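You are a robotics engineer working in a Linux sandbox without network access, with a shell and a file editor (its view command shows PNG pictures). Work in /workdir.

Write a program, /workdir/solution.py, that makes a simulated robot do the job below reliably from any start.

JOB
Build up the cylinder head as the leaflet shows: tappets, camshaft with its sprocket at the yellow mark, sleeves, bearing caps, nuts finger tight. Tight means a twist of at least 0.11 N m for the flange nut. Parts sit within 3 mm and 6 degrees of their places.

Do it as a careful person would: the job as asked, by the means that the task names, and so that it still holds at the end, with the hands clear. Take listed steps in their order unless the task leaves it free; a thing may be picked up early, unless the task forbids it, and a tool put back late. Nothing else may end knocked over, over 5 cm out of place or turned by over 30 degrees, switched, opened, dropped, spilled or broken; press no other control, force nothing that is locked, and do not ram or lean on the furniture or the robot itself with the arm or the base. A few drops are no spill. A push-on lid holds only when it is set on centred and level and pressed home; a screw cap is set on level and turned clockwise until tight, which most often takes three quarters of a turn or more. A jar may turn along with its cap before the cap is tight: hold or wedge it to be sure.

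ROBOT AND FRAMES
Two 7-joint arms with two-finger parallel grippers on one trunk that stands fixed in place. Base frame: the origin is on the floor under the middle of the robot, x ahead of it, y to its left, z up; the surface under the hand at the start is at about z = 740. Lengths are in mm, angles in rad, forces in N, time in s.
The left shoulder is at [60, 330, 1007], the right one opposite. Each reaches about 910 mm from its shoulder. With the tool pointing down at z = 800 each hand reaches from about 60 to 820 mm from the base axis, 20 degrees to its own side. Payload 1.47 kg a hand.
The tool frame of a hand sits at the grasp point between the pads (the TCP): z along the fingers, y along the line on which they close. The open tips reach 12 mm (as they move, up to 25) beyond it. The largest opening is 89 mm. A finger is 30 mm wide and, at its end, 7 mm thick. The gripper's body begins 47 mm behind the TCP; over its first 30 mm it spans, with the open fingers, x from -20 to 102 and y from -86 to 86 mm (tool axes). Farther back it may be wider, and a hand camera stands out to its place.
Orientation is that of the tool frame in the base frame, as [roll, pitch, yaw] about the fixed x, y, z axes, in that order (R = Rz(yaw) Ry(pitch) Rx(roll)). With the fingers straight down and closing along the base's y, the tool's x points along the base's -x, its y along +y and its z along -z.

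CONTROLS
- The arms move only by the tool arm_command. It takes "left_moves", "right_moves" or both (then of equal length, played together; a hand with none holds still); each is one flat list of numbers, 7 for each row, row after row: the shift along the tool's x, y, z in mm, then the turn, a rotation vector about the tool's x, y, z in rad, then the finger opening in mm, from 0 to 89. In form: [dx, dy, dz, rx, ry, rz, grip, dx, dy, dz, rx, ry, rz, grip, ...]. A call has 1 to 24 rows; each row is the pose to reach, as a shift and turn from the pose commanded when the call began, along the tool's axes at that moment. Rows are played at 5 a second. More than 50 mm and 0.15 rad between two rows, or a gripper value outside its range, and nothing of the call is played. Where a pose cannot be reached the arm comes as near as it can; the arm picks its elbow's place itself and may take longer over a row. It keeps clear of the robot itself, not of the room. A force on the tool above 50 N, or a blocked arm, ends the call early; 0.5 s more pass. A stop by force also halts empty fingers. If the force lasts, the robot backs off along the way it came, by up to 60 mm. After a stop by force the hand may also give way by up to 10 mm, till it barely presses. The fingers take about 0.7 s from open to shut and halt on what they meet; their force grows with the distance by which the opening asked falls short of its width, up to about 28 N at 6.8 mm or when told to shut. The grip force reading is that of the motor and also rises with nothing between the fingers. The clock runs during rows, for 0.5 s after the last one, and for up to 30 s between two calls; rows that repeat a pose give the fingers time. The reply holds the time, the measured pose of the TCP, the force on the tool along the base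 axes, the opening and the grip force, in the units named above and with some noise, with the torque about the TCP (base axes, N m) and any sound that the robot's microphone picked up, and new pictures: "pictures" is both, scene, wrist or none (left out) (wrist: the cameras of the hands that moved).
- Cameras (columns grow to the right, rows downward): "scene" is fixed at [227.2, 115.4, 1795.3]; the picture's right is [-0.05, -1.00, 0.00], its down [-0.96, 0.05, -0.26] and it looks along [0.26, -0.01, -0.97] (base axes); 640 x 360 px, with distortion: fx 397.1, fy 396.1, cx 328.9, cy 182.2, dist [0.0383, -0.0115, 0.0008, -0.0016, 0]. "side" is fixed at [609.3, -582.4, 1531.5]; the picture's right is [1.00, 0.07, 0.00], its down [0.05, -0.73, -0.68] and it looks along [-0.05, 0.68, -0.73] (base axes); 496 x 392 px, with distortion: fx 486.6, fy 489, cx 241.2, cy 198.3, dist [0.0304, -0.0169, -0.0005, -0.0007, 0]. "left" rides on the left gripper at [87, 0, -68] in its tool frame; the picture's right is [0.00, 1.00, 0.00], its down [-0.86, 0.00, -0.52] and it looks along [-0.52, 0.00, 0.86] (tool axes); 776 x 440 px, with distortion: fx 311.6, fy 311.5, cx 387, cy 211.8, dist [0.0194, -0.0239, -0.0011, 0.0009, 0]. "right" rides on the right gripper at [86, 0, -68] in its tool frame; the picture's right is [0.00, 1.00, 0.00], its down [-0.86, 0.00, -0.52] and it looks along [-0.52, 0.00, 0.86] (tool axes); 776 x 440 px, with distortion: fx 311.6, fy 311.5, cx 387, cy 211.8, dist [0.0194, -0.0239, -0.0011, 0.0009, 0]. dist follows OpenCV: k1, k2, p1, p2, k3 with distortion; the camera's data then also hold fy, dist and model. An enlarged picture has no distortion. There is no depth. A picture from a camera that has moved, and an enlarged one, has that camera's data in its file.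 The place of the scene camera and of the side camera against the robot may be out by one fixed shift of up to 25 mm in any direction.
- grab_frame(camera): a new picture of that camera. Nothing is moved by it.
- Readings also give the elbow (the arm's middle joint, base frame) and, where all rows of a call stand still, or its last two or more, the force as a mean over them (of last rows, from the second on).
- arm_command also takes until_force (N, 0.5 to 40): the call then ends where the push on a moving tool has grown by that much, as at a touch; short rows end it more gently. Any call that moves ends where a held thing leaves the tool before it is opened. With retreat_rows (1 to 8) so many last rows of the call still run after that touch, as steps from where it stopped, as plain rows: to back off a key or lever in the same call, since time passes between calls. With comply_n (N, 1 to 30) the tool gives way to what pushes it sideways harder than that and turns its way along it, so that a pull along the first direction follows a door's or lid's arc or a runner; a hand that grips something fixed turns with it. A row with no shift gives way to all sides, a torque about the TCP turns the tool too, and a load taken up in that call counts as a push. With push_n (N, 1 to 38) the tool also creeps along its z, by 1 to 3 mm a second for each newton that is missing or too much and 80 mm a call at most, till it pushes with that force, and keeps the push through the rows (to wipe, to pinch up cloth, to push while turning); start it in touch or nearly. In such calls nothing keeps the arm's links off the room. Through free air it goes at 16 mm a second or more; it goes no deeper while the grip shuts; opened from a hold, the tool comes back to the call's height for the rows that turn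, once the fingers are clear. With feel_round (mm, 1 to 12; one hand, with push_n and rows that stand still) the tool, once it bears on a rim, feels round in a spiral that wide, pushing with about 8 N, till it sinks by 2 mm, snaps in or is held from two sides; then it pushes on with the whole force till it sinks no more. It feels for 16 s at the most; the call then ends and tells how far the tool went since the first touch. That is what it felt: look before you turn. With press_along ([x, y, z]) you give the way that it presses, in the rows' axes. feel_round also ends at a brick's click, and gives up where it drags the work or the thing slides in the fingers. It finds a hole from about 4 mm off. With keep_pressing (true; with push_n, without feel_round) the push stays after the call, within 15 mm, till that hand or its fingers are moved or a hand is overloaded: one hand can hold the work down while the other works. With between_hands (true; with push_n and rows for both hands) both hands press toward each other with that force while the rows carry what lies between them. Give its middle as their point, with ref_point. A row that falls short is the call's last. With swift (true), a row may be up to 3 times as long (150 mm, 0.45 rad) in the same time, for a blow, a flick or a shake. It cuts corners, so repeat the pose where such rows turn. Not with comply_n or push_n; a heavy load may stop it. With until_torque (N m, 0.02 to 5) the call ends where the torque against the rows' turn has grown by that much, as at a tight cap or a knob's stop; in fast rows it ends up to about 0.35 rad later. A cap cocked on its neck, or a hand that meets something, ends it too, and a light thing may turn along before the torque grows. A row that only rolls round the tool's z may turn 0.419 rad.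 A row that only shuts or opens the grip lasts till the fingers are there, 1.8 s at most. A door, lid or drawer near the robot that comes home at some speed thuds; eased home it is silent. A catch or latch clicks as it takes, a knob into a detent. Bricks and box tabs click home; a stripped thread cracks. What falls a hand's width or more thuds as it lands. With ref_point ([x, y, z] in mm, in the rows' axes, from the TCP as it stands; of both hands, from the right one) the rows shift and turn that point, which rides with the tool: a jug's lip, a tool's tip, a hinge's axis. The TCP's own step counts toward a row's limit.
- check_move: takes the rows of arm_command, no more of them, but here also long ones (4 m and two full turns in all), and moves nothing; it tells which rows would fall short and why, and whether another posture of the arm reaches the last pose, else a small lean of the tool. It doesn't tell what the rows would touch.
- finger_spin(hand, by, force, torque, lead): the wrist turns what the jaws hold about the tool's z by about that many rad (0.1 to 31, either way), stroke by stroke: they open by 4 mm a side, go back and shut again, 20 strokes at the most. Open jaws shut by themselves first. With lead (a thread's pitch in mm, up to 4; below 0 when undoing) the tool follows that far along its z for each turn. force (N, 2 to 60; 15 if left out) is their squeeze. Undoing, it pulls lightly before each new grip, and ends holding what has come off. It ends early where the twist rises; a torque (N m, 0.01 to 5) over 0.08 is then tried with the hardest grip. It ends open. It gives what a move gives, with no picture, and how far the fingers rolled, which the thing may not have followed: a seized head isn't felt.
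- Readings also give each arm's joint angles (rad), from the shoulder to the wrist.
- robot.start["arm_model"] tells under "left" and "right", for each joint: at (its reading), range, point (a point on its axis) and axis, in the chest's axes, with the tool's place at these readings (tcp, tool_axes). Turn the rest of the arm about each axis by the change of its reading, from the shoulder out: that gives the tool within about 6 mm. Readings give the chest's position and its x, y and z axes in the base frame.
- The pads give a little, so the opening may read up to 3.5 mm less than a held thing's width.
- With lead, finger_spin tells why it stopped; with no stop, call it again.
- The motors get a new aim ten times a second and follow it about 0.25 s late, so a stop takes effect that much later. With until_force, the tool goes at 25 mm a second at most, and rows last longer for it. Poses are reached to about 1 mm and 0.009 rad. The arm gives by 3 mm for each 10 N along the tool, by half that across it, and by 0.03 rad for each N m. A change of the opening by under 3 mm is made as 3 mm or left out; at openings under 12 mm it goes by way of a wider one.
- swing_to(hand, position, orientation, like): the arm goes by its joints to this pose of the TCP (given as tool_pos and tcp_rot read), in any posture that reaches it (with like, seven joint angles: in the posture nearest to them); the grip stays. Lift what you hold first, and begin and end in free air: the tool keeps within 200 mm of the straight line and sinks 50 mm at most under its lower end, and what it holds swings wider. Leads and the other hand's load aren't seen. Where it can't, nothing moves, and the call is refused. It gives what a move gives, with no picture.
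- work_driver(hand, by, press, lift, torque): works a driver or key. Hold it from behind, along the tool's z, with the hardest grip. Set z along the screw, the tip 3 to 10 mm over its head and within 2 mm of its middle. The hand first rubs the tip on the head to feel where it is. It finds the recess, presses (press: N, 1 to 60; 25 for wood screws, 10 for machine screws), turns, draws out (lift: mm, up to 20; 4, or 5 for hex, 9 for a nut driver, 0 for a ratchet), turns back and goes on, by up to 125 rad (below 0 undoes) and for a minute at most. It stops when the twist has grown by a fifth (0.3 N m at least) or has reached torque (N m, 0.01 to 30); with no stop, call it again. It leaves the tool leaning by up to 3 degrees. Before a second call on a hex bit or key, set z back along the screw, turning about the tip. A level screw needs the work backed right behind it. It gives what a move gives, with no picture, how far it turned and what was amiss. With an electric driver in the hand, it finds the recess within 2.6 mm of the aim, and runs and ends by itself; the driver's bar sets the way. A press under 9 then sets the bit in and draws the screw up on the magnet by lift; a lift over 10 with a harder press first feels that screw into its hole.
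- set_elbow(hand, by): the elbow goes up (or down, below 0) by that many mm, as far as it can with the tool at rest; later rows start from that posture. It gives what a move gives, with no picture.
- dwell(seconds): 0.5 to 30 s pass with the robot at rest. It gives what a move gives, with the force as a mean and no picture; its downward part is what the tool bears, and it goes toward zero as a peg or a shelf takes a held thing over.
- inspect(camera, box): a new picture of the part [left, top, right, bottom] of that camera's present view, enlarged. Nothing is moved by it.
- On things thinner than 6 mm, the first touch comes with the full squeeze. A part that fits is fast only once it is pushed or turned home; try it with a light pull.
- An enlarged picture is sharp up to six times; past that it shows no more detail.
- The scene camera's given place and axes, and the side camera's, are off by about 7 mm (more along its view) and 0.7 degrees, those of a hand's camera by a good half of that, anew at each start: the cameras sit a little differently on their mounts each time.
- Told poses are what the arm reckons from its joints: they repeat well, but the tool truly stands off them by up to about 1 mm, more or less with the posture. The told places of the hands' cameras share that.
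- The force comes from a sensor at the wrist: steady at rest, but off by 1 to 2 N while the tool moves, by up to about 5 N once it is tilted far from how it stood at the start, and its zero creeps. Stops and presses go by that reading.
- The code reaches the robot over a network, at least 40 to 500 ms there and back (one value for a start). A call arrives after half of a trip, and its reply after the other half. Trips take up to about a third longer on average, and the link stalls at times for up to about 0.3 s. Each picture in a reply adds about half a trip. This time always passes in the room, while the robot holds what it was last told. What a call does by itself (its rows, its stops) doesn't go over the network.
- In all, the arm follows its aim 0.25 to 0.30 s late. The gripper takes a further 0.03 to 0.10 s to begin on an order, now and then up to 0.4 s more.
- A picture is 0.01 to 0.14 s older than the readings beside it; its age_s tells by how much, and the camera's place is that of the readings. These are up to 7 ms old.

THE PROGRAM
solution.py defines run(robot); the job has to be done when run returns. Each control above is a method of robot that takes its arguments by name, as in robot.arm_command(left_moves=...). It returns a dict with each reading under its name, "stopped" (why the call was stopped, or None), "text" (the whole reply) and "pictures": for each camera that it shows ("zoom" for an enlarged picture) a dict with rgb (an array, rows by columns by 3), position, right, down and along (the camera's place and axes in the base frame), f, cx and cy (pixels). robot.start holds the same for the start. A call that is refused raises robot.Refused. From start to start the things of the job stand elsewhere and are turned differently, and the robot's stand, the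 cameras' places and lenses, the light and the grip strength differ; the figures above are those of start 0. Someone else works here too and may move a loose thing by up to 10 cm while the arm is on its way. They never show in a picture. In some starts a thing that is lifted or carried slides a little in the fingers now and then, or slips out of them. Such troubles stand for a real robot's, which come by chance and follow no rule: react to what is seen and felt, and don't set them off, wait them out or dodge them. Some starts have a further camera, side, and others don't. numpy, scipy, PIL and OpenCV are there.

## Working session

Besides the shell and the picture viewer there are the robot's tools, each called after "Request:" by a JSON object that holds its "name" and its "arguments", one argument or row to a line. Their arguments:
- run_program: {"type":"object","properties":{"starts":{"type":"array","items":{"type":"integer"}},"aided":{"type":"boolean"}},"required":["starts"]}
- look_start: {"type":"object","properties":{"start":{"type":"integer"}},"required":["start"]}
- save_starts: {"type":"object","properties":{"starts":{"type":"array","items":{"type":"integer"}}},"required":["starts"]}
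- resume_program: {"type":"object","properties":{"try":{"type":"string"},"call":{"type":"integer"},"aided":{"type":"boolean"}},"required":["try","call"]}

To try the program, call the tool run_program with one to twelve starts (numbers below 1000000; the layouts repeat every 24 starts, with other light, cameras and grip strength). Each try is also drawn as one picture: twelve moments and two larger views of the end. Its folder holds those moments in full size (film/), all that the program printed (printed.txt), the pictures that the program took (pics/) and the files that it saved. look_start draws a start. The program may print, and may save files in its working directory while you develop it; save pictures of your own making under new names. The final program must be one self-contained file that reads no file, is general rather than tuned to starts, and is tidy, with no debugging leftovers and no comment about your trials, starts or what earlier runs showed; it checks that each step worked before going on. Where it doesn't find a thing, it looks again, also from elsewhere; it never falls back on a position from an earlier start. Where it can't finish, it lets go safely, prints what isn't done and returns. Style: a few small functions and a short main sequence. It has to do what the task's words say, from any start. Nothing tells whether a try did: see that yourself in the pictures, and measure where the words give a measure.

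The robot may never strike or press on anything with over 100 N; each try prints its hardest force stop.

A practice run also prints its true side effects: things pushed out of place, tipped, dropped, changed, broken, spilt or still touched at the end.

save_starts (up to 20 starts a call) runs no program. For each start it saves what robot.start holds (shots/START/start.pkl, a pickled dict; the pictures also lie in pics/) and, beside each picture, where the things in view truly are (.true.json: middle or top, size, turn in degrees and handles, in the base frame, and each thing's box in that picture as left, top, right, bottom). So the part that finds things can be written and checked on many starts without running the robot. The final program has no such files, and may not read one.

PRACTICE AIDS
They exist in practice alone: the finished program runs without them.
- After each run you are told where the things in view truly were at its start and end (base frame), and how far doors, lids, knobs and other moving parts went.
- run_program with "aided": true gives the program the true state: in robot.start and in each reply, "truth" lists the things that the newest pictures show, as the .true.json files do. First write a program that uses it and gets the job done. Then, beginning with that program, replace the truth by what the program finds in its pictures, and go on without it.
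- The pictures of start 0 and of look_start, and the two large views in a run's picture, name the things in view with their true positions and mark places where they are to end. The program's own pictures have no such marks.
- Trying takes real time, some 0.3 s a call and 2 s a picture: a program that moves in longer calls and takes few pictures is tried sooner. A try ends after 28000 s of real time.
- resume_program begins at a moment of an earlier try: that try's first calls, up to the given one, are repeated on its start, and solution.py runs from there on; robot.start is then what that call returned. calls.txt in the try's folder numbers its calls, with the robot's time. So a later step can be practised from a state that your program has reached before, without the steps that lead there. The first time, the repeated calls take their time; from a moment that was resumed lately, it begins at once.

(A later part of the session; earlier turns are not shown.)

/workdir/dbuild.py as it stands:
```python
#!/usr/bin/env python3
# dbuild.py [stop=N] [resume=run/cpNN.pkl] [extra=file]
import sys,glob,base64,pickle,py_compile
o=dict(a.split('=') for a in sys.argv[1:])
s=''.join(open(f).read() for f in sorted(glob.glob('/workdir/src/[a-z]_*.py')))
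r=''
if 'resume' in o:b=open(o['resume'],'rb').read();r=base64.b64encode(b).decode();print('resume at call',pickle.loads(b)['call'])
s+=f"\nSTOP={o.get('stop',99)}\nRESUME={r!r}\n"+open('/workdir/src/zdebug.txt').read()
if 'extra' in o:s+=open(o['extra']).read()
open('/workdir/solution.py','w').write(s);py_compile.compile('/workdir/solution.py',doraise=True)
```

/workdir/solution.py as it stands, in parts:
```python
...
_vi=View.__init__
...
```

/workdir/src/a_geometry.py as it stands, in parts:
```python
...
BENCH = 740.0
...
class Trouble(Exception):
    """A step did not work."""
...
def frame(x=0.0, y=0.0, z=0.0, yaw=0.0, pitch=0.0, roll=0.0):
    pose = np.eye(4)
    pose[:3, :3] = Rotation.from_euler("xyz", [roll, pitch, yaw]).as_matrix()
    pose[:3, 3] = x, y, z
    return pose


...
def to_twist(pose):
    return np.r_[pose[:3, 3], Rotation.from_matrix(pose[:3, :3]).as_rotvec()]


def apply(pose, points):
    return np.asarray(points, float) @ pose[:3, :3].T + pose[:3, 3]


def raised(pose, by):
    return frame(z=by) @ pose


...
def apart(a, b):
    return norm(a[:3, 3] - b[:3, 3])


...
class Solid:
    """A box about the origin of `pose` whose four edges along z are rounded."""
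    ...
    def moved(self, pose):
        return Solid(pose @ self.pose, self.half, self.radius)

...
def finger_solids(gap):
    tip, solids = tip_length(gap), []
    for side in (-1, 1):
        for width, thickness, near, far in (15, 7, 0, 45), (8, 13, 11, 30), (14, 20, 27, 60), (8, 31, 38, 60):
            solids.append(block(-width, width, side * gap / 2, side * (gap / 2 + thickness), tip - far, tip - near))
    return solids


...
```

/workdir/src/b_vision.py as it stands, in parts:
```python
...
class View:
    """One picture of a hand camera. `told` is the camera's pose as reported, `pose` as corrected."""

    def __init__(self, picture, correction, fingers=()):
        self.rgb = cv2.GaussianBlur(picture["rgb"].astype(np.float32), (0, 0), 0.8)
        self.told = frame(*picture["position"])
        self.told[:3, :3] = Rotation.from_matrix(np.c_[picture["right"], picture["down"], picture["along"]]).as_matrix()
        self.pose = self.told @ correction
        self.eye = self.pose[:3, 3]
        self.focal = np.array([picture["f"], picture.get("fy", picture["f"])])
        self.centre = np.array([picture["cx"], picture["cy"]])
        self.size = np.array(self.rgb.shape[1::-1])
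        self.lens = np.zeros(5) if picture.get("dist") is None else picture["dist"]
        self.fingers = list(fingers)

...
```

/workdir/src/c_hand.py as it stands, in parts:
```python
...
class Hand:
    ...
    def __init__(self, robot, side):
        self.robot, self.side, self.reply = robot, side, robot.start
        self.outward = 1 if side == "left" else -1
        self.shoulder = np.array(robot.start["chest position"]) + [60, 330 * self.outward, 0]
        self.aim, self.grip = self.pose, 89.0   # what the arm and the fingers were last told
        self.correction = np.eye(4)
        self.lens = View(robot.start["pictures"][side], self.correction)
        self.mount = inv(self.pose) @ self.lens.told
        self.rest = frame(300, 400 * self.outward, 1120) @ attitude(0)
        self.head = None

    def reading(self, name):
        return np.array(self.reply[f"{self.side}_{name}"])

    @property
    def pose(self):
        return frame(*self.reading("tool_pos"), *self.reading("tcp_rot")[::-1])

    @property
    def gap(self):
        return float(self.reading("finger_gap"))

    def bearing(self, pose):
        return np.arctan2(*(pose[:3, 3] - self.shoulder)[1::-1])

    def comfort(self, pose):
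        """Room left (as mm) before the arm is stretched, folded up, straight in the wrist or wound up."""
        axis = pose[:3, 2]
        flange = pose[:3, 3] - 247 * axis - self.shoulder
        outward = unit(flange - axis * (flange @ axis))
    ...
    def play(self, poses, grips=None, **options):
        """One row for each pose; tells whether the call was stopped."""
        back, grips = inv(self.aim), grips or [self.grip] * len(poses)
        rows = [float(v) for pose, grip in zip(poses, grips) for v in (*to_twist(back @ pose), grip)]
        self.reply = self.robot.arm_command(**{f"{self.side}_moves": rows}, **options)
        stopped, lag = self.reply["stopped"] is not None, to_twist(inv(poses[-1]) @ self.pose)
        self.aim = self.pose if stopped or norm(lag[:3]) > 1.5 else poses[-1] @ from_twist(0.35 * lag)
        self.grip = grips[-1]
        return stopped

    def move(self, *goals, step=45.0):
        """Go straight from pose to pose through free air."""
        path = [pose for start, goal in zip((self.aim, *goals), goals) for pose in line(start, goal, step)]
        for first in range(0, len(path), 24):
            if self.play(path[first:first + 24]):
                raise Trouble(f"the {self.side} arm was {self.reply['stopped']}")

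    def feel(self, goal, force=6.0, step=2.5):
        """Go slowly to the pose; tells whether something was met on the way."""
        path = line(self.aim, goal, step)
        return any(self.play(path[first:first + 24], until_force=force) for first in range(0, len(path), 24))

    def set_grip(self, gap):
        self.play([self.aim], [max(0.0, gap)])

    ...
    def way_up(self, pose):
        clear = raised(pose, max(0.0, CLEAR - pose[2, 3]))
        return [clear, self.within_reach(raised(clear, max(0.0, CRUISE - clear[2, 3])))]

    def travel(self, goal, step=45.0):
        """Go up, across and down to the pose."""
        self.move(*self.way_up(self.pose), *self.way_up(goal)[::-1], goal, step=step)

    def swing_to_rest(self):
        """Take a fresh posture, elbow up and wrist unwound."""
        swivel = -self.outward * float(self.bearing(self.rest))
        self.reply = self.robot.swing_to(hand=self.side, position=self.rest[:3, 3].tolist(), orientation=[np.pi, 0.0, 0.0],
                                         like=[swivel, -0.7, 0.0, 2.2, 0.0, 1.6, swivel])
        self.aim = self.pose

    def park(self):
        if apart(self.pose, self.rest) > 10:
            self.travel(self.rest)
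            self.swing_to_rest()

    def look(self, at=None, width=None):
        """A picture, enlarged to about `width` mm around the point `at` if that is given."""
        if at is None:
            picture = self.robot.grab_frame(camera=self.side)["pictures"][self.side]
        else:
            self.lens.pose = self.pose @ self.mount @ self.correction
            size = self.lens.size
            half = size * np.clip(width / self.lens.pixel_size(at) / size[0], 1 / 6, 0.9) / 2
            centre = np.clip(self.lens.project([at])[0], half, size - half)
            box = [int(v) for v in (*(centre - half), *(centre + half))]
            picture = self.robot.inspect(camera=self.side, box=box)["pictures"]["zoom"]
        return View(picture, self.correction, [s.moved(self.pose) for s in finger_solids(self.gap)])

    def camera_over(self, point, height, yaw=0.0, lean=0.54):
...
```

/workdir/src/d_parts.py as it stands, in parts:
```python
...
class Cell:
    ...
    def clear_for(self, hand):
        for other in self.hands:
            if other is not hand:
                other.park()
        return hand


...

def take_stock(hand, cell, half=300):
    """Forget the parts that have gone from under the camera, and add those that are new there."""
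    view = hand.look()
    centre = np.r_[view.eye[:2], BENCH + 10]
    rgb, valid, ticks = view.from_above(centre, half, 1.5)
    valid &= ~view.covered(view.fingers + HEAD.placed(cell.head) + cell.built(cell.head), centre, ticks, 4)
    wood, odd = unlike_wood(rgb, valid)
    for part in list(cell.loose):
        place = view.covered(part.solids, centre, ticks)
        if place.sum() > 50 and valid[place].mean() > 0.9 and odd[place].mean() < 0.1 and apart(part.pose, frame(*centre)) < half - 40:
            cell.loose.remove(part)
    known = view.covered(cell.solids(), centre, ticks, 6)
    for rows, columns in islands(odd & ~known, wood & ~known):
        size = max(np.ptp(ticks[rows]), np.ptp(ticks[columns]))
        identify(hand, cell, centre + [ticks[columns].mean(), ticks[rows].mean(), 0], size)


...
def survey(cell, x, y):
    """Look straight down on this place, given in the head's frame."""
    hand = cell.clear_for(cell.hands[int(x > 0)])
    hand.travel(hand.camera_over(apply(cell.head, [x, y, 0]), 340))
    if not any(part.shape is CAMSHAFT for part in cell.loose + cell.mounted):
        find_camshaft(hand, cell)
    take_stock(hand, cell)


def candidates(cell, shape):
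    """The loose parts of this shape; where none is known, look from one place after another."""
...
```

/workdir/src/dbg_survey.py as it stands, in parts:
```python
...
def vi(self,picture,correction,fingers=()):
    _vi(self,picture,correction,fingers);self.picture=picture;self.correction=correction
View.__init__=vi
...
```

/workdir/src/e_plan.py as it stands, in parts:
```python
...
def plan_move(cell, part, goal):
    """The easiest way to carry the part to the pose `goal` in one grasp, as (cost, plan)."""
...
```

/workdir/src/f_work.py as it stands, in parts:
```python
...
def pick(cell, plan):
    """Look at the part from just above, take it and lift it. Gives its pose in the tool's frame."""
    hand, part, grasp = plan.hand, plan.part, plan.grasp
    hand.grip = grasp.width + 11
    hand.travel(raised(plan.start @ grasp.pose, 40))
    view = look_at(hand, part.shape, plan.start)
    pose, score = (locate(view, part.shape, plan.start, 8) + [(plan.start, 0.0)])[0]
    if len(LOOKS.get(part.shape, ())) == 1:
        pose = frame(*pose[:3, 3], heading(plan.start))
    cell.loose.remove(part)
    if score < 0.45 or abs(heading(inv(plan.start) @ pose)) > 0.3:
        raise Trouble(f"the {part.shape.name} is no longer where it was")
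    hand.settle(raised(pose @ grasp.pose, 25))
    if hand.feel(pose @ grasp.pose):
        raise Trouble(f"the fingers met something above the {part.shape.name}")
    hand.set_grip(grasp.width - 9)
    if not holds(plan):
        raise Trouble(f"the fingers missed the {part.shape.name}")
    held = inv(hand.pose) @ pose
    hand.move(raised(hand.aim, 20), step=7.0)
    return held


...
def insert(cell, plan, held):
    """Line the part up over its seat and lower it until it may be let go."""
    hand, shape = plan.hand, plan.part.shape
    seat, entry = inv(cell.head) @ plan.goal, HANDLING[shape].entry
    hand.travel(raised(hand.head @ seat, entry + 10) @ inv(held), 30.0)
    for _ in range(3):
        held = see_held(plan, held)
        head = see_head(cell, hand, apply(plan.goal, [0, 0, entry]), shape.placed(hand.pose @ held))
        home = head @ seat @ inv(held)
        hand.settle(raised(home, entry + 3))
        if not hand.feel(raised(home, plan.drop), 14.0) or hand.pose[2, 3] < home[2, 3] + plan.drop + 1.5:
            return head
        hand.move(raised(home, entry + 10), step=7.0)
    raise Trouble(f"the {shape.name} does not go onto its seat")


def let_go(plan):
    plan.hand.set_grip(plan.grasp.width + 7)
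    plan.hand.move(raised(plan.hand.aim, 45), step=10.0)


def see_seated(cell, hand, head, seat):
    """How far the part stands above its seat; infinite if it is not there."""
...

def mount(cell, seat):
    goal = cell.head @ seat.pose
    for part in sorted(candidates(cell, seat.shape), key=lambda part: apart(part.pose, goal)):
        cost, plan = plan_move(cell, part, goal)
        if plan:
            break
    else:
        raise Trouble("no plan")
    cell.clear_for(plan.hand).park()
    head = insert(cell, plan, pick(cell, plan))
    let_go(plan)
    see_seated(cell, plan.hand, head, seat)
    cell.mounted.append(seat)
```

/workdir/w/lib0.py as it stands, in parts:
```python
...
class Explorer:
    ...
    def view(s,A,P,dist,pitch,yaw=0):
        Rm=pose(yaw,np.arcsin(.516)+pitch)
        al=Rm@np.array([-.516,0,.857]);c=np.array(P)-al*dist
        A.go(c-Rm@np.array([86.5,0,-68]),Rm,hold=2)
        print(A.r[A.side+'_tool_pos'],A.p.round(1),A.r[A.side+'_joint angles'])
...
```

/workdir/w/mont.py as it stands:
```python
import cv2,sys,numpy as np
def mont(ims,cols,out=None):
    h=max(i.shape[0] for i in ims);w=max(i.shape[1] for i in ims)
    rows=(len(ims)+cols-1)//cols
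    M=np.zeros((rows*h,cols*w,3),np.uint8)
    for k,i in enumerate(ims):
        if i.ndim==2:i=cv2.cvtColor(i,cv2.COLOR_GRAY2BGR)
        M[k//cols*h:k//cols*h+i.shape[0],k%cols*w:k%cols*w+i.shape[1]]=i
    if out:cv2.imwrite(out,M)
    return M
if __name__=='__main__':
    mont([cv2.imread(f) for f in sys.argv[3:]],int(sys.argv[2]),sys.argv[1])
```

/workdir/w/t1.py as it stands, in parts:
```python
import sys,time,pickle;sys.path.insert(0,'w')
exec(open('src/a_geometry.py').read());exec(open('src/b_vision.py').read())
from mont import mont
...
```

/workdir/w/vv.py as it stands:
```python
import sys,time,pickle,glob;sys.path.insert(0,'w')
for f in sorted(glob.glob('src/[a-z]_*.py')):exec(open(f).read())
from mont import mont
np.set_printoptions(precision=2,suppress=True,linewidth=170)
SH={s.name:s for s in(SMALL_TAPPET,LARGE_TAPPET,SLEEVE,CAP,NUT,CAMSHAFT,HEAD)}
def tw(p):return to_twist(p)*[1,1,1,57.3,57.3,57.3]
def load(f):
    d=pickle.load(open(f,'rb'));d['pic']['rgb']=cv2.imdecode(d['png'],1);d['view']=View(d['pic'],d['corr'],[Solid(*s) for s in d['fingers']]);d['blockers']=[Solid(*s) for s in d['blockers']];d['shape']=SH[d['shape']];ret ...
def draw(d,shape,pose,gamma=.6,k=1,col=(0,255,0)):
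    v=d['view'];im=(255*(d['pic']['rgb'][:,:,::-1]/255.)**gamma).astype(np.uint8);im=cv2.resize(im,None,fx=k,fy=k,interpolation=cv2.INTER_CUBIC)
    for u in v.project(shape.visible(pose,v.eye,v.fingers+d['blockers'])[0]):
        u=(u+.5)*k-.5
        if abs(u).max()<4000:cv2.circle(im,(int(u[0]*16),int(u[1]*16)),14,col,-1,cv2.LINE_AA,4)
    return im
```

Request:
{"name": "resume_program", "arguments": {
  "try": "013_start0",
  "call": 63,
  "aided": true
}}

```text
start 0: the program ran to its end; ended at 163 s after 33 calls; force stops 0; side effects: tappet0 is still touched; picture: runs/014_start0/film.png
truly, at the start (base frame, mm): small tappet middle [468.0, 260.0, 754.0], turned 34.0 degrees; large tappet middle [439.0, 50.0, 754.0], turned 5.0 degrees; large tappet middle [467.0, -10.0, 754.0], turned -71.0 degrees; small tappet middle [419.0, 204.0, 754.0], turned -128.0 degrees; small tappet middle [472.0, 105.0, 754.0], turned -176.0 degrees; large tappet middle [500.0, -145.0, 754.0], turned -95.0 degrees; camshaft middle [544.0, 51.0, 774.0], turned -87.0 degrees; dowel sleeve middle [457.0, 325.0, 748.0], turned -48.0 degrees; bearing cap middle [615.0, 351.0, 750.0], turned -121.0 degrees; dowel sleeve middle [555.0, 277.0, 748.0], turned 46.0 degrees; bearing cap middle [747.0, 364.0, 750.0], turned 74.0 degrees; flange nut middle [615.0, -173.0, 746.0], turned 3.0 degrees; flange nut middle [611.0, -133.0, 746.0], turned -50.0 degrees; flange nut middle [670.0, -209.0, 746.0], turned -29.0 degrees; flange nut middle [590.0, -211.0, 746.0], turned 65.0 degrees; camshaft rest middle [542.0, 67.0, 757.0], turned -87.0 degrees
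truly, at the end (base frame, mm): small tappet middle [674.0, 208.0, 844.0], turned 46.0 degrees; large tappet middle [439.0, 50.0, 754.0], turned 5.0 degrees; large tappet middle [467.0, -10.0, 754.0], turned -71.0 degrees; small tappet middle [419.0, 204.0, 754.0], turned -128.0 degrees; small tappet middle [472.0, 105.0, 754.0], turned -176.0 degrees; large tappet middle [500.0, -145.0, 754.0], turned -95.0 degrees; camshaft middle [544.0, 51.0, 774.0], turned -87.0 degrees; dowel sleeve middle [457.0, 325.0, 748.0], turned -48.0 degrees; bearing cap middle [615.0, 351.0, 750.0], turned -121.0 degrees; dowel sleeve middle [555.0, 277.0, 748.0], turned 46.0 degrees; bearing cap middle [747.0, 364.0, 750.0], turned 74.0 degrees; flange nut middle [615.0, -173.0, 746.0], turned 3.0 degrees; flange nut middle [611.0, -133.0, 746.0], turned -50.0 degrees; flange nut middle [670.0, -209.0, 746.0], turned -29.0 degrees; flange nut middle [590.0, -211.0, 746.0], turned 65.0 degrees; camshaft rest middle [542.0, 67.0, 757.0], turned -87.0 degrees
```

```bash
cd /workdir && grep -v "  play" runs/014_start0/log.txt | cut -c1-400
```

```text
[50] start [673.7 208.8 865.4] F [-0.4  0.2 -0.6] [-0.05 -0.05 -0.01] t 108.8 | None | 
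[51] ['stopped', 'text', '2.88 times; it has an f, cx and cy of its own', 'truth', 'pictures']
[53] above [673.4 208.9 865.1] F [-0.4  0.2 -0.6] [-0.05 -0.05  0.  ] t 110.6 | None | 
[54] (0, 0, {'push_n': 8}) [673.1 209.3 854.6] F [-4.3  1.2  6.3] [-0.02  0.04  0.02] t 113.3 | None | 
[57] above [673.3 209.2 864.9] F [-0.5  0.1 -0.6] [-0.01 -0.05  0.01] t 116.2 | None | 
[58] (0, 0, {'push_n': 8, 'press_along': [0, 0, 1]}) [673.3 209.1 855. ] F [-6.5  1.   7.3] [0.03 0.08 0.01] t 118.9 | None | 
[61] above [673.8 208.6 865.5] F [-0.3  0.2 -0.6] [-0.04 -0.04  0.  ] t 121.9 | None | 
[62] (0.7, 0, {'push_n': 10}) [673.4 209.  855.1] F [-7.2  1.2  8.6] [0.07 0.09 0.  ] t 124.5 | None | 
[65] above [673.2 208.5 865.4] F [-0.2  0.1 -0.4] [-0.02 -0.02  0.  ] t 127.5 | None | 
[66] (-0.7, 0, {'push_n': 10}) [673.2 209.  855. ] F [-6.1  1.5  9.3] [0.01 0.05 0.01] t 130.2 | None | 
[69] above [673.6 209.2 865.6] F [-0.7  0.  -0.5] [-0.01 -0.1   0.  ] t 133.2 | None | 
[70] (0, 0.7, {'push_n': 10}) [673.3 209.1 841.6] F [-7.7  2.  10.7] [0.05 0.14 0.02] t 135.9 | None | 
[73] above [674.1 208.4 865.4] F [-0.5  0.3 -0.5] [-0.05 -0.07  0.  ] t 139.2 | None | 
[74] (0, 0, {'push_n': 10, 'feel_round': 3, 'press_along': [0, 0, 1]}) [672.8 208.9 841.6] F [-0.5  0.2  0.4] [-0.01 -0.09  0.  ] t 143.1 | stopped in row 2 (left hand): it sank and bears again, or is held from two sides; the commanded pose is now the measured one | the left tool went since the first touch: [-0.8, 0.1, -13.6] stopped in row 2 (left hand): it sank and bears again, or is held from t
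[77] above [676.2 210.  865.5] F [-0.6  0.  -0.9] [ 0.   -0.08  0.  ] t 146.5 | None | 
[78] (2, 1, {'push_n': 10, 'feel_round': 3, 'press_along': [0, 0, 1]}) [679.6 220.  856.5] F [-2.6 -1.1  7.3] [ 0.03 -0.02  0.02] t 154.2 | None | the left tool went since the first touch: [2.4, 10.3, 0.0]
[81] above [672.2 206.9 865.8] F [-0.5  0.  -0.4] [ 0.   -0.06  0.  ] t 157.3 | None | 
[82] (-2, -1, {'push_n': 10, 'feel_round': 4, 'press_along': [0, 0, 1]}) [672.8 208.7 841.5] F [-0.7  0.4  0.2] [ 0.05 -0.11  0.02] t 161.8 | stopped in row 2 (left hand): it sank and bears again, or is held from two sides; the commanded pose is now the measured one | the left tool went since the first touch: [0.1, 1.9, -14.9] stopped in row 2 (left hand): it sank and bears again, or is held from 
```

```bash
cd /workdir && cat > w/ed.py <<'E'
def sub(f,a,b,n=1):
    f='/workdir/src/'+f;s=open(f).read();assert s.count(a)==n,(f,a,s.count(a));open(f,'w').write(s.replace(a,b))
E
python3 - <<'E'
exec(open('w/ed.py').read())
f='c_hand.py'
sub(f,'''        self.robot, self.side, self.reply = robot, side, robot.start
''','''        self.robot, self.side = robot, side
        self.note(robot.start)
''')
sub(f,'''    @property
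    def pose(self):
        return frame(*self.reading("tool_pos"), *self.reading("tcp_rot")[::-1])

    @property
    def gap(self):
        return float(self.reading("finger_gap"))
''','''    def note(self, reply):
        self.reply = reply
        self.pose = frame(*self.reading("tool_pos"), *self.reading("tcp_rot")[::-1])
        self.gap = float(self.reading("finger_gap"))
''')
sub(f,'''self.reply = self.robot.arm_command(**{f"{self.side}_moves": rows}, **options)''','''self.note(self.robot.arm_command(**{f"{self.side}_moves": rows}, **options))''')
sub(f,'''        self.reply = self.robot.swing_to(hand=self.side, position=self.rest[:3, 3].tolist(), orientation=[np.pi, 0.0, 0.0],
                                         like=[swivel, -0.7, 0.0, 2.2, 0.0, 1.6, swivel])
''','''        self.note(self.robot.swing_to(hand=self.side, position=self.rest[:3, 3].tolist(), orientation=[np.pi, 0.0, 0.0],
                                      like=[swivel, -0.7, 0.0, 2.2, 0.0, 1.6, swivel]))
''')
sub(f,'''        return View(picture, self.correction, [s.moved(self.pose) for s in finger_solids(self.gap)])
''','''        view = View(picture, self.correction)
        self.pose = view.told @ inv(self.mount)
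        view.fingers = [solid.moved(self.pose) for solid in finger_solids(self.gap)]
        return view
''')
sub(f,'''    def set_grip(self, gap):''','''    def press(self, force, **options):
        """Push straight down until the tool sinks no more."""
        self.play([self.aim] * 2, push_n=force, press_along=(-self.aim[2, :3]).tolist(), **options)

    def set_grip(self, gap):''')
sub('b_vision.py','def __init__(self, picture, correction, fingers=()):','def __init__(self, picture, correction):')
sub('b_vision.py','self.fingers = list(fingers)','self.fingers = []')
sub('zdebug.txt','_vi(self,picture,correction,fingers);','_vi(self,picture,correction);self.fingers=list(fingers);')
sub('f_work.py','''        if not hand.feel(raised(home, plan.drop), 14.0) or hand.pose[2, 3] < home[2, 3] + plan.drop + 1.5:
            return head
''','''        if hand.feel(raised(home, plan.drop)) and hand.pose[2, 3] > home[2, 3] + plan.drop + 1.5:
            hand.press(10.0, feel_round=3.0)
        DEBUG("home", (hand.pose - home)[:3, 3], "tool axes", to_twist(inv(home) @ hand.pose)[:3])
        if hand.pose[2, 3] < home[2, 3] + plan.drop + 1.5:
            if hand.pose[2, 3] < home[2, 3] + plan.drop - 1.5:
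                hand.move(raised(hand.aim, home[2, 3] + plan.drop - hand.aim[2, 3]), step=5.0)
            return head
''')
sub('zdebug.txt','def tw(p)','DEBUG=log\ndef tw(p)')
s=open('w/vv.py').read().replace("d['view']=View(d['pic'],d['corr'],[Solid(*s) for s in d['fingers']])","d['view']=View(d['pic'],d['corr']);d['view'].fingers=[Solid(*s) for s in d['fingers']]");open('w/vv.py','w').write(s)
E
./dbuild.py stop=7 resume=runs/010_start0/cp00.pkl
```

```text
resume at call 50
```

Request:
{"name": "resume_program", "arguments": {
  "try": "010_start0",
  "call": 50,
  "aided": true
}}

```text
start 0: the program ran to its end; ended at 125 s after 21 calls; force stops 0; side effects: none; picture: runs/015_start0/film.png
truly, at the start (base frame, mm): small tappet middle [468.0, 260.0, 754.0], turned 34.0 degrees; large tappet middle [439.0, 50.0, 754.0], turned 5.0 degrees; large tappet middle [467.0, -10.0, 754.0], turned -71.0 degrees; small tappet middle [419.0, 204.0, 754.0], turned -128.0 degrees; small tappet middle [472.0, 105.0, 754.0], turned -176.0 degrees; large tappet middle [500.0, -145.0, 754.0], turned -95.0 degrees; camshaft middle [544.0, 51.0, 774.0], turned -87.0 degrees; dowel sleeve middle [457.0, 325.0, 748.0], turned -48.0 degrees; bearing cap middle [615.0, 351.0, 750.0], turned -121.0 degrees; dowel sleeve middle [555.0, 277.0, 748.0], turned 46.0 degrees; bearing cap middle [747.0, 364.0, 750.0], turned 74.0 degrees; flange nut middle [615.0, -173.0, 746.0], turned 3.0 degrees; flange nut middle [611.0, -133.0, 746.0], turned -50.0 degrees; flange nut middle [670.0, -209.0, 746.0], turned -29.0 degrees; flange nut middle [590.0, -211.0, 746.0], turned 65.0 degrees; camshaft rest middle [542.0, 67.0, 757.0], turned -87.0 degrees
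truly, at the end (base frame, mm): small tappet middle [674.0, 209.0, 815.0], turned 47.0 degrees; large tappet middle [469.0, 45.0, 754.0], turned 4.0 degrees; large tappet middle [467.0, -10.0, 754.0], turned -71.0 degrees; small tappet middle [419.0, 204.0, 754.0], turned -128.0 degrees; small tappet middle [472.0, 105.0, 754.0], turned -176.0 degrees; large tappet middle [500.0, -145.0, 754.0], turned -95.0 degrees; camshaft middle [544.0, 51.0, 774.0], turned -87.0 degrees; dowel sleeve middle [457.0, 325.0, 748.0], turned -48.0 degrees; bearing cap middle [615.0, 351.0, 750.0], turned -121.0 degrees; dowel sleeve middle [555.0, 277.0, 748.0], turned 46.0 degrees; bearing cap middle [747.0, 364.0, 750.0], turned 74.0 degrees; flange nut middle [615.0, -173.0, 746.0], turned 3.0 degrees; flange nut middle [611.0, -133.0, 746.0], turned -50.0 degrees; flange nut middle [670.0, -209.0, 746.0], turned -29.0 degrees; flange nut middle [590.0, -211.0, 746.0], turned 65.0 degrees; camshaft rest middle [542.0, 67.0, 757.0], turned -87.0 degrees
TROUBLE 71 pick the large tappet is no longer where it was
real 50 s
```

```bash
cd /workdir && grep -v "  fit \|set_grip" runs/015_start0/log.txt | cut -c1-200
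```

```text
[52] PICK small tappet left at [467.5  260.61] [ -0.   0. -10.] -> [-119.    0.] [-0.  0.  2.] drop 5 comfort 30 82 t 10
[56]   play settle l 2 err [-0.1   1.06  0.03] z 806.8 F [-0.4 -0.2 -0.1] T [ 0.02 -0.05  0.01] gap 38.9  
[57]   play <genexpr> l 11 err [0.1  0.06 0.13] z 781.9 F [-0.3 -0.2 -0.5] T [ 0.02 -0.04  0.  ] gap 38.9  
[64]   play <genexpr> l 8 err [-0.16 -0.04 -0.74] z 850.8 F [-0.5  0.1 -0.8] T [-0.02 -0.06  0.  ] gap 27.6  
[64] home [-0.16 -0.04  4.26] tool axes [-0.08  0.03 -4.26]
[64] INSERTED joints [-0.01  0.64  0.27  1.51 -0.2   1.01  0.35]
[67] SEATED 0.93
[67] CHECKPOINT 1 call 67 t 37
[69] PICK large tappet left at [438.29  50.45] [ -0.   0. -33.] -> [-81.   0.] [ -0.   0. -88.] drop 5 comfort 39 79 t 45
[71] TROUBLE in pick the large tappet is no longer where it was
[71] Traceback (most recent call last):
  File "solution.py", line 1102, in run
    for seat in seats()[len(cell.mounted):]:mount(cell,seat)
                                            ~~~~~^^^^^^^^^^^
  File "solution.py", line 1062, in g
    try:r=f(*a,**k)
          ~^^^^^^^^
  File "solution.py", line 978, in mount
    head = insert(cell, plan, pick(cell, plan))
                              ~~~~^^^^^^^^^^^^
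  File "solution.py", line 1062, in g
    try:r=f(*a,**k)
          ~^^^^^^^^
  File "solution.py", line 899, in pick
    raise Trouble(f"the {part.shape.name} is no longer where it was")
<run_path>.Trouble: the large tappet is no longer where it was
```

```bash
cd /workdir && python3 - <<'E'
exec(open('w/ed.py').read())
sub('d_parts.py','''def take_stock(hand, cell, half=300):
    """Forget the parts that have gone from under the camera, and add those that are new there."""
    view = hand.look()
    centre = np.r_[view.eye[:2], BENCH + 10]
''','''def take_stock(hand, cell, around, half):
    """Forget the parts that have gone from around this point, and add those that are new there."""
    view = hand.look()
    centre = np.r_[around[:2], BENCH + 10]
''')
sub('d_parts.py','''    take_stock(hand, cell)
''','''    take_stock(hand, cell, (hand.pose @ hand.mount)[:3, 3], 300)
''')
sub('f_work.py','''    hand.travel(raised(plan.start @ grasp.pose, 40))
    view''','''    above, known = raised(plan.start @ grasp.pose, 40), list(cell.loose)
    hand.travel(hand.way_up(above)[0])
    take_stock(hand, cell, part.pose[:3, 3], 150)
    if cell.loose != known:
        raise Trouble("a part has been moved")
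    hand.move(above)
    view''')
s=open('src/f_work.py').read()
s=s[:s.index('def mount(')]+'''def choose(cell, seat):
    goal = cell.head @ seat.pose
    for part in sorted(candidates(cell, seat.shape), key=lambda part: apart(part.pose, goal)):
        cost, plan = plan_move(cell, part, goal)
        if plan:
            return plan
    raise Trouble("no plan")


def mount(cell, seat):
    for _ in range(4):
        plan = choose(cell, seat)
        cell.clear_for(plan.hand).park()
        try:
            held = pick(cell, plan)
        except Trouble:
            plan.hand.set_grip(plan.grasp.width + 11)
            survey(cell, *apply(inv(cell.head), plan.start[:3, 3])[:2])
            continue
        head = insert(cell, plan, held)
        let_go(plan)
        see_seated(cell, plan.hand, head, seat)
        cell.mounted.append(seat)
        return
    raise Trouble("gave up")
'''
open('src/f_work.py','w').write(s)
E
./dbuild.py stop=7 resume=runs/015_start0/cp01.pkl; tail -3 runs/015_start0/calls.txt
```

```text
resume at call 67
69 120.3 s swing_to
70 124.5 s arm_command
71 124.6 s inspect
```

Request:
{"name": "resume_program", "arguments": {
  "try": "015_start0",
  "call": 67,
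  "aided": true
}}

```text
start 0: the program ran to its end; ended at 318 s after 122 calls; force stops 0; side effects: none; picture: runs/016_start0/film.png
truly, at the start (base frame, mm): small tappet middle [468.0, 260.0, 754.0], turned 34.0 degrees; large tappet middle [439.0, 50.0, 754.0], turned 5.0 degrees; large tappet middle [467.0, -10.0, 754.0], turned -71.0 degrees; small tappet middle [419.0, 204.0, 754.0], turned -128.0 degrees; small tappet middle [472.0, 105.0, 754.0], turned -176.0 degrees; large tappet middle [500.0, -145.0, 754.0], turned -95.0 degrees; camshaft middle [544.0, 51.0, 774.0], turned -87.0 degrees; dowel sleeve middle [457.0, 325.0, 748.0], turned -48.0 degrees; bearing cap middle [615.0, 351.0, 750.0], turned -121.0 degrees; dowel sleeve middle [555.0, 277.0, 748.0], turned 46.0 degrees; bearing cap middle [747.0, 364.0, 750.0], turned 74.0 degrees; flange nut middle [615.0, -173.0, 746.0], turned 3.0 degrees; flange nut middle [611.0, -133.0, 746.0], turned -50.0 degrees; flange nut middle [670.0, -209.0, 746.0], turned -29.0 degrees; flange nut middle [590.0, -211.0, 746.0], turned 65.0 degrees; camshaft rest middle [542.0, 67.0, 757.0], turned -87.0 degrees
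truly, at the end (base frame, mm): small tappet middle [674.0, 208.0, 815.0], turned 49.0 degrees; large tappet middle [675.0, 171.0, 815.0], turned -24.0 degrees; large tappet middle [677.0, 109.0, 815.0], turned -116.0 degrees; small tappet middle [680.0, 9.0, 815.0], turned -171.0 degrees; small tappet middle [678.0, 70.0, 815.0], turned 119.0 degrees; large tappet middle [681.0, -30.0, 815.0], turned -169.0 degrees; camshaft middle [677.0, 74.0, 850.0], turned -88.0 degrees; dowel sleeve middle [457.0, 325.0, 748.0], turned -48.0 degrees; bearing cap middle [615.0, 351.0, 750.0], turned -121.0 degrees; dowel sleeve middle [555.0, 277.0, 748.0], turned 46.0 degrees; bearing cap middle [747.0, 364.0, 750.0], turned 74.0 degrees; flange nut middle [615.0, -173.0, 746.0], turned 3.0 degrees; flange nut middle [611.0, -133.0, 746.0], turned -50.0 degrees; flange nut middle [670.0, -209.0, 746.0], turned -29.0 degrees; flange nut middle [590.0, -211.0, 746.0], turned 65.0 degrees; camshaft rest middle [543.0, 67.0, 757.0], turned -87.0 degrees
TROUBLE 73 pick the large tappet is no longer where it was
real 342 s
```

```bash
cd /workdir && grep -v "  fit \|set_grip\|INSERTED" runs/016_start0/log.txt | cut -c1-200
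```

```text
[69] PICK large tappet left at [438.29  50.45] [ -0.   0. -33.] -> [-81.   0.] [ -0.   0. -88.] drop 5 comfort 39 79 t 49
[71] STOCK [('cam', 542, 67), ('lar', 466, -9), ('lar', 438, 50), ('sma', 471, 105), ('sma', 417, 205), ('sle', 554, 276), ('sle', 456, 325), ('bea', 614, 351), ('bea', 746, 365), ('nut', 588, -210), 
[73] TROUBLE in pick the large tappet is no longer where it was
[79] STOCK [('cam', 542, 67), ('lar', 466, -9), ('sma', 471, 105), ('sma', 417, 205), ('sle', 554, 276), ('sle', 456, 325), ('bea', 614, 351), ('bea', 746, 365), ('nut', 588, -210), ('nut', 613, -172)
[81] PICK large tappet left at [468.52  44.8 ] [ -0.   0. -57.] -> [-81.   0.] [ -0.   0. -88.] drop 5 comfort 44 79 t 74
[83] STOCK [('cam', 542, 67), ('lar', 466, -9), ('sma', 471, 105), ('sma', 417, 205), ('sle', 554, 276), ('sle', 456, 325), ('bea', 614, 351), ('bea', 746, 365), ('nut', 588, -210), ('nut', 613, -172)
[87]   play <genexpr> l 11 err [ 0.27  0.57 -0.39] z 781.1 F [-0.5  0.2 -0.1] T [-0.03 -0.07  0.01] gap 43.7  
[94]   play <genexpr> l 8 err [ 0.2   0.03 -0.14] z 847.1 F [-0.5 -0.4 -0.8] T [ 0.01 -0.04  0.  ] gap 32.4  
[94] home [0.2  0.03 4.86] tool axes [-0.07 -0.19 -4.86]
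[97] SEATED -1.08
[97] CHECKPOINT 2 call 97 t 106
[99] PICK large tappet left at [466.14  -9.32] [ -0.   0. -41.] -> [-19.   0.] [ -0.   0. -88.] drop 5 comfort 50 60 t 115
[101] STOCK [('cam', 542, 67), ('lar', 466, -9), ('sma', 471, 105), ('sma', 417, 205), ('sle', 554, 276), ('sle', 456, 325), ('bea', 614, 351), ('bea', 746, 365), ('nut', 588, -210), ('nut', 613, -172
[105]   play <genexpr> l 11 err [0.27 0.38 0.71] z 782.2 F [-0.9  0.2 -0.2] T [-0.03 -0.14 -0.01] gap 43.7  
[112]   play settle l 2 err [-0.14  0.46 -0.81] z 864.4 F [-0.3  0.1 -1. ] T [-0.01 -0.04  0.  ] gap 32.9  
[113]   play <genexpr> l 8 err [ 0.06  0.06 -0.51] z 846.7 F [-0.2 -0.1 -0.9] T [-0.03 -0.09  0.01] gap 32.9  
[113] home [0.06 0.06 4.49] tool axes [-0.11 -0.08 -4.49]
[116] SEATED -0.4
[116] CHECKPOINT 3 call 116 t 152
[118] PICK small tappet left at [471.16 105.61] [ -0.   0. -23.] -> [19.  0.] [ -0.   0. -88.] drop 5 comfort 39 45 t 164
[120] STOCK [('cam', 542, 67), ('sma', 471, 105), ('sma', 417, 205), ('sle', 554, 276), ('sle', 456, 325), ('bea', 614, 351), ('bea', 746, 365), ('nut', 588, -210), ('nut', 613, -172), ('nut', 609, -1
[124]   play <genexpr> l 10 err [-0.13  0.03 -0.47] z 781.3 F [-0.8  0.1 -0.5] T [-0.01 -0.11  0.  ] gap 39.6  
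[131]   play <genexpr> l 8 err [ 0.05 -0.08 -1.33] z 846.1 F [-0.6  0.2 -0.6] T [-0.02 -0.08  0.  ] gap 27.6  
[131] home [ 0.05 -0.08  3.67] tool axes [ 0.06 -0.05 -3.67]
[134] SEATED 0.14
[134] CHECKPOINT 4 call 134 t 204
[136] PICK small tappet right at [417.89 205.02] [ -0. -15. 112.] -> [81.  0.] [ -0. -15.  72.] drop 8 comfort 48 64 t 214
[138] STOCK [('cam', 542, 67), ('sma', 417, 205), ('sle', 554, 276), ('sle', 456, 325), ('bea', 614, 351), ('bea', 746, 365), ('nut', 588, -210), ('nut', 613, -172), ('nut', 609, -132), ('nut', 669, -
[142]   play <genexpr> r 11 err [ 0.2   0.15 -0.02] z 780.1 F [-0.3  0.2  0.1] T [-0.05 -0.07 -0.02] gap 38.9  
[149]   play <genexpr> r 6 err [ 0.15 -0.2  -1.17] z 849.3 F [-0.2  0.4 -0.5] T [-0.03 -0.07 -0.02] gap 27.6  
[149] home [ 0.15 -0.2   6.83] tool axes [ 1.78  0.2  -6.59]
[152] SEATED 2.03
[152] CHECKPOINT 5 call 152 t 250
[154] PICK large tappet left at [ 499.39 -144.06] [ -0. -15.   8.] -> [119.   0.] [ -0. -15. -68.] drop 8 comfort 50 51 t 261
[156] STOCK [('cam', 542, 67), ('sle', 554, 276), ('sle', 456, 325), ('bea', 614, 351), ('bea', 746, 365), ('nut', 588, -210), ('nut', 613, -172), ('nut', 609, -132), ('nut', 669, -208), ('lar', 499, 
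[160]   play settle l 2 err [ 0.2   0.54 -0.43] z 805.9 F [-0.2  0.6 -0.1] T [-0.1  -0.04 -0.03] gap 43.7  
[161]   play <genexpr> l 10 err [ 0.1   0.24 -0.33] z 781.0 F [-0.6  0.1 -0.1] T [-0.01 -0.08 -0.02] gap 43.7  
[168]   play <genexpr> l 7 err [0.21 0.11 0.01] z 849.4 F [-1.  -0.2 -0.6] T [ 0.   -0.09  0.02] gap 32.9  
[168] home [0.21 0.11 8.01] tool axes [ 2.14 -0.23 -7.72]
[171] SEATED 1.06
[171] CHECKPOINT 6 call 171 t 298
[173] PICK camshaft left at [542.1   67.48] [  8.   0. -87.] -> [0. 0.] [  8.   0. -88.] drop 0 comfort 34 74 t 306
[175] STOCK [('cam', 542, 67), ('sle', 554, 276), ('sle', 456, 325), ('bea', 614, 351), ('bea', 746, 365), ('nut', 588, -210), ('nut', 613, -172), ('nut', 609, -132), ('nut', 669, -208)]
[179]   play <genexpr> l 11 err [0.05 0.44 0.03] z 784.9 F [-0.2  0.2 -0.3] T [-0.02 -0.04 -0.01] gap 42.7  
[186]   play <genexpr> l 8 err [ 0.   -0.27  0.01] z 860.8 F [ 0.  -0.2 -6.6] T [0.05 0.   0.01] gap 31.7  
[186] home [ 0.   -0.27  0.01] tool axes [ 0.27  0.   -0.  ]
[189] SEATED 0.71
[189] CHECKPOINT 7 call 189 t 342
```

```bash
cd /workdir && grep  "  fit " runs/016_start0/log.txt | tail -32| cut -c1-200; cd runs/016_start0; python3 ../../w/mont.py ../../w/a.png 2 v017*_pick.jpg v018[3-9]*.jpg v0152*.jpg v0171*.jpg; ls v017* v018*
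```

```text
[129]   fit see_head head d [ 0.18  0.54  0.05 -0.01 -0.01 -0.01] score 0.78
[134]   fit see_seated small tappet d [-0.07 -0.15  0.14 -0.73 -0.02  0.  ] score 0.95
[134]   fit see_seated small tappet d [-0.19  0.03 -4.23 -0.17 -0.69 -0.01] score 0.90
[134]   fit see_seated small tappet d [ 0.01 -0.06  1.83 -0.12 -0.15 -0.  ] score 0.26
[134]   fit see_seated small tappet d [ 0.04 -0.04  0.16  0.19 -0.28  0.  ] score 0.27
[140]   fit pick small tappet d [-0.    0.03  0.    0.    0.    2.18] score 0.80
[146]   fit see_held small tappet d [ 0.6   0.6   0.02 -0.03 -1.41 -0.  ] score 0.57
[146]   fit see_held small tappet d [-0.36  0.52  1.42 -0.01 -1.17  0.01] score 0.77
[146]   fit see_held small tappet d [ 0.02  0.02 -0.02 -0.01  0.01 -0.01] score 0.79
[147]   fit see_head head d [ 0.41  0.5  -0.26 -0.02  0.01 -0.08] score 0.79
[152]   fit see_seated small tappet d [-0.37  0.05  2.04 -0.24 -0.62 -0.  ] score 0.76
[152]   fit see_seated small tappet d [-0.34  0.04 -1.97 -0.26 -0.67  0.  ] score 0.78
[152]   fit see_seated small tappet d [-0.5   0.03 -2.63  0.05 -0.89  0.  ] score 0.49
[152]   fit see_seated small tappet d [-0.42  0.06 -2.91 -0.01  0.36 -0.  ] score 0.27
[158]   fit pick large tappet d [0.11 0.23 0.   0.   0.   6.11] score 0.75
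[165]   fit see_held large tappet d [ 0.16 -0.49  0.01 -0.02 -0.71 -0.03] score 0.82
[165]   fit see_held large tappet d [ 0.06 -0.48  0.12 -0.02 -0.73 -0.02] score 0.80
[165]   fit see_held large tappet d [-0.   -0.    0.   -0.01 -0.   -0.01] score 0.81
[166]   fit see_head head d [ 0.19  0.69 -0.45 -0.    0.01 -0.05] score 0.88
[171]   fit see_seated large tappet d [ 0.29  0.11  1.06 -0.03  0.62 -0.  ] score 0.92
[171]   fit see_seated large tappet d [ 0.06  0.16 -3.71  0.34 -0.52 -0.  ] score 0.74
[171]   fit see_seated large tappet d [ 0.1   0.06 -6.05  0.21  0.11  0.  ] score 0.70
[171]   fit see_seated large tappet d [ 0.03  0.09 -3.2  -0.7  -0.01 -0.  ] score 0.35
[177]   fit pick camshaft d [ 0.3  -0.51  0.    0.    0.    0.08] score 0.52
[183]   fit see_held camshaft d [-0.37 -0.45  0.01 -0.   -0.66 -0.01] score 0.57
[183]   fit see_held camshaft d [-0.83 -0.46  0.27 -0.01 -0.75 -0.04] score 0.57
[183]   fit see_held camshaft d [-0.14  0.02  0.14  0.   -0.14  0.01] score 0.60
[184]   fit see_head head d [ 0.1   0.76  0.19  0.    0.01 -0.05] score 0.62
[189]   fit see_seated camshaft d [ 0.67 -0.17  0.71 -0.29 -0.11 -0.01] score 0.62
[189]   fit see_seated camshaft d [-0.07 -0.29 -0.54  0.03  0.61  0.07] score 0.44
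[189]   fit see_seated camshaft d [ 0.29 -0.02 -0.49  0.1   0.04  0.09] score 0.31
[189]   fit see_seated camshaft d [-0.1  -0.02  0.35  0.04 -0.54  0.46] score 0.33
v0171_see_seated.jpg
v0171_see_seated.pkl
v0177_pick.jpg
v0177_pick.pkl
v0183_see_held.jpg
v0183_see_held.pkl
v0184_see_head.jpg
v0184_see_head.pkl
v0189_see_seated.jpg
v0189_see_seated.pkl
```

View /workdir/w/a.png

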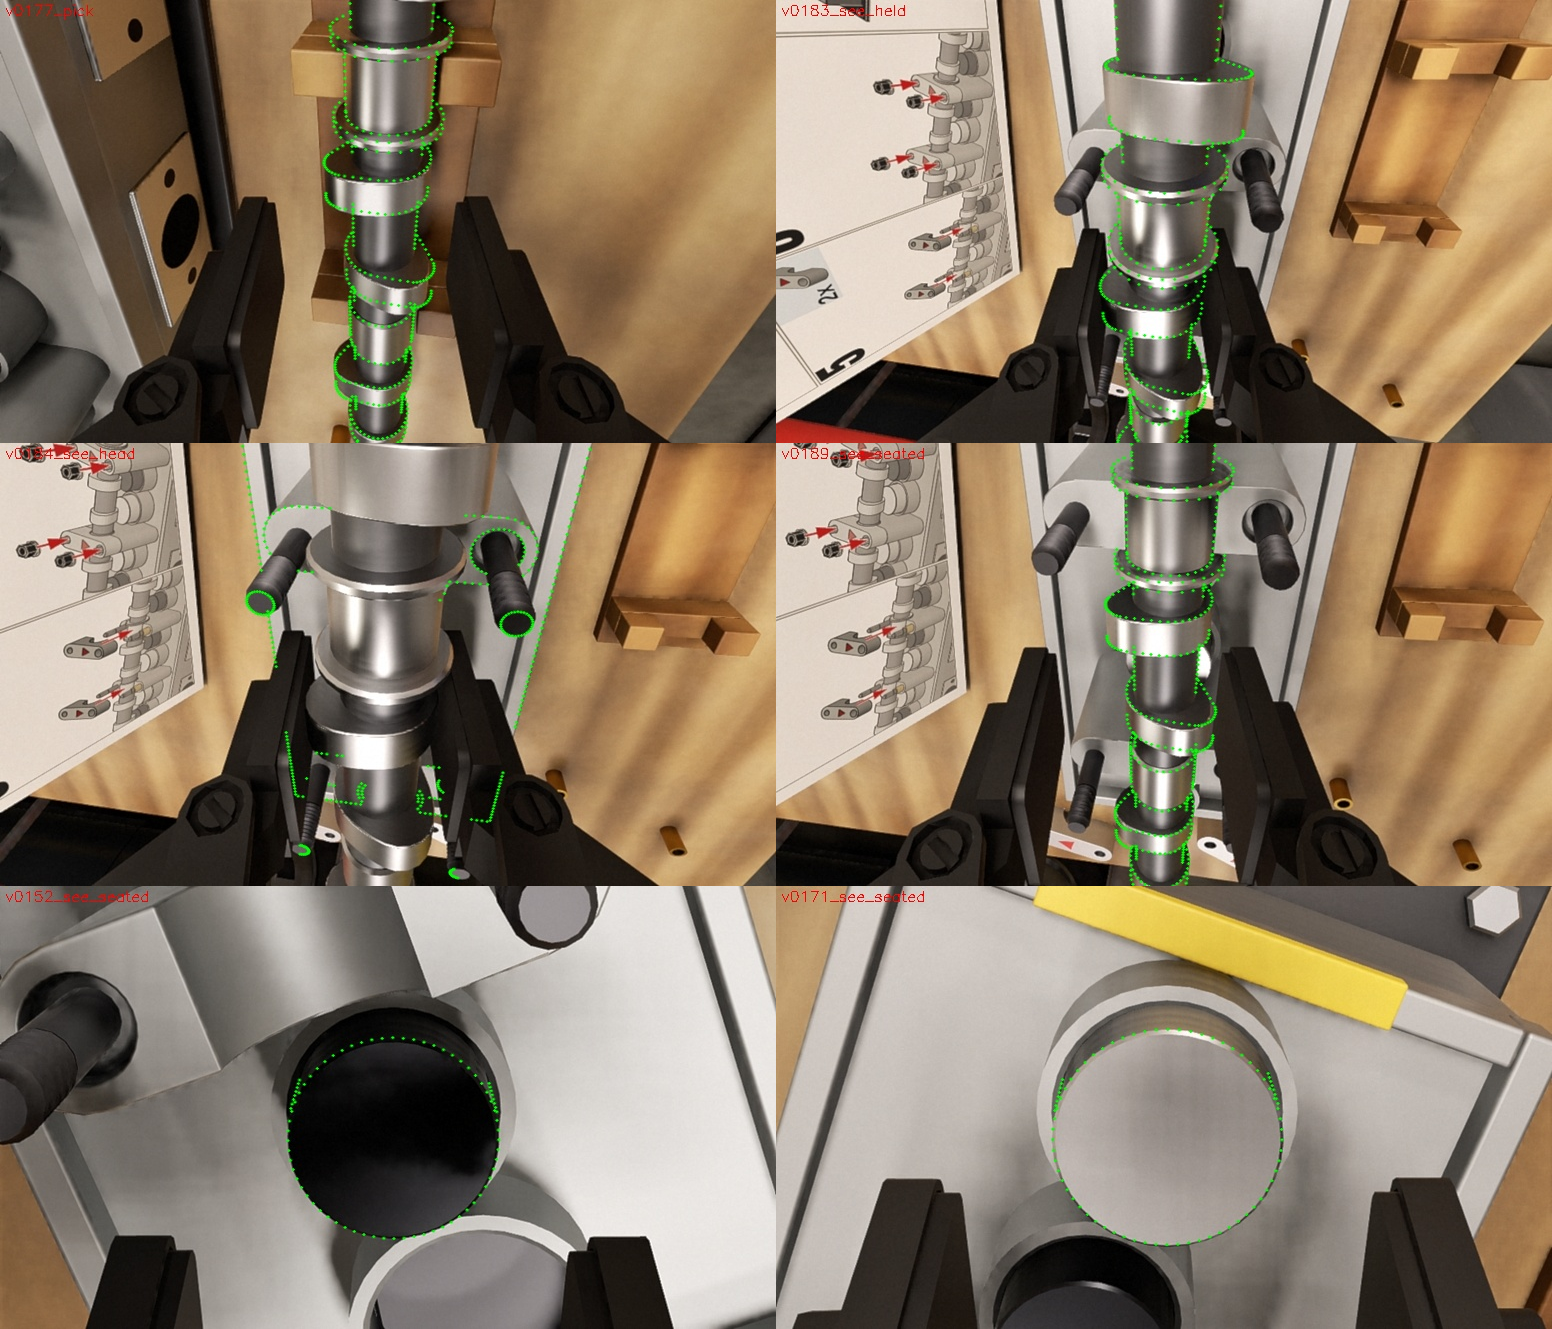

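```bash
cd /workdir
./dbuild.py stop=11 resume=runs/016_start0/cp07.pkl
```

```text
resume at call 189
```

Request:
{"name": "resume_program", "arguments": {
  "try": "016_start0",
  "call": 189,
  "aided": true
}}

```text
start 0: the program ran to its end; ended at 452 s after 79 calls; force stops 0; side effects: none; picture: runs/017_start0/film.png
truly, at the start (base frame, mm): small tappet middle [468.0, 260.0, 754.0], turned 34.0 degrees; large tappet middle [439.0, 50.0, 754.0], turned 5.0 degrees; large tappet middle [467.0, -10.0, 754.0], turned -71.0 degrees; small tappet middle [419.0, 204.0, 754.0], turned -128.0 degrees; small tappet middle [472.0, 105.0, 754.0], turned -176.0 degrees; large tappet middle [500.0, -145.0, 754.0], turned -95.0 degrees; camshaft middle [544.0, 51.0, 774.0], turned -87.0 degrees; dowel sleeve middle [457.0, 325.0, 748.0], turned -48.0 degrees; bearing cap middle [615.0, 351.0, 750.0], turned -121.0 degrees; dowel sleeve middle [555.0, 277.0, 748.0], turned 46.0 degrees; bearing cap middle [747.0, 364.0, 750.0], turned 74.0 degrees; flange nut middle [615.0, -173.0, 746.0], turned 3.0 degrees; flange nut middle [611.0, -133.0, 746.0], turned -50.0 degrees; flange nut middle [670.0, -209.0, 746.0], turned -29.0 degrees; flange nut middle [590.0, -211.0, 746.0], turned 65.0 degrees; camshaft rest middle [542.0, 67.0, 757.0], turned -87.0 degrees
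truly, at the end (base frame, mm): small tappet middle [674.0, 208.0, 815.0], turned 49.0 degrees; large tappet middle [675.0, 171.0, 815.0], turned -24.0 degrees; large tappet middle [677.0, 109.0, 815.0], turned -116.0 degrees; small tappet middle [680.0, 9.0, 815.0], turned -170.0 degrees; small tappet middle [678.0, 70.0, 815.0], turned 119.0 degrees; large tappet middle [681.0, -29.0, 815.0], turned -167.0 degrees; camshaft middle [678.0, 75.0, 849.0], turned -88.0 degrees; dowel sleeve middle [652.0, 39.0, 857.0], turned -80.0 degrees; bearing cap middle [675.0, 140.0, 861.0], turned -88.0 degrees; dowel sleeve middle [650.0, 139.0, 856.0], turned 56.0 degrees; bearing cap middle [678.0, 40.0, 861.0], turned -89.0 degrees; flange nut middle [615.0, -173.0, 746.0], turned 3.0 degrees; flange nut middle [611.0, -133.0, 746.0], turned -50.0 degrees; flange nut middle [670.0, -209.0, 746.0], turned -29.0 degrees; flange nut middle [590.0, -211.0, 746.0], turned 65.0 degrees; camshaft rest middle [542.0, 67.0, 757.0], turned -87.0 degrees
real 470 s
```

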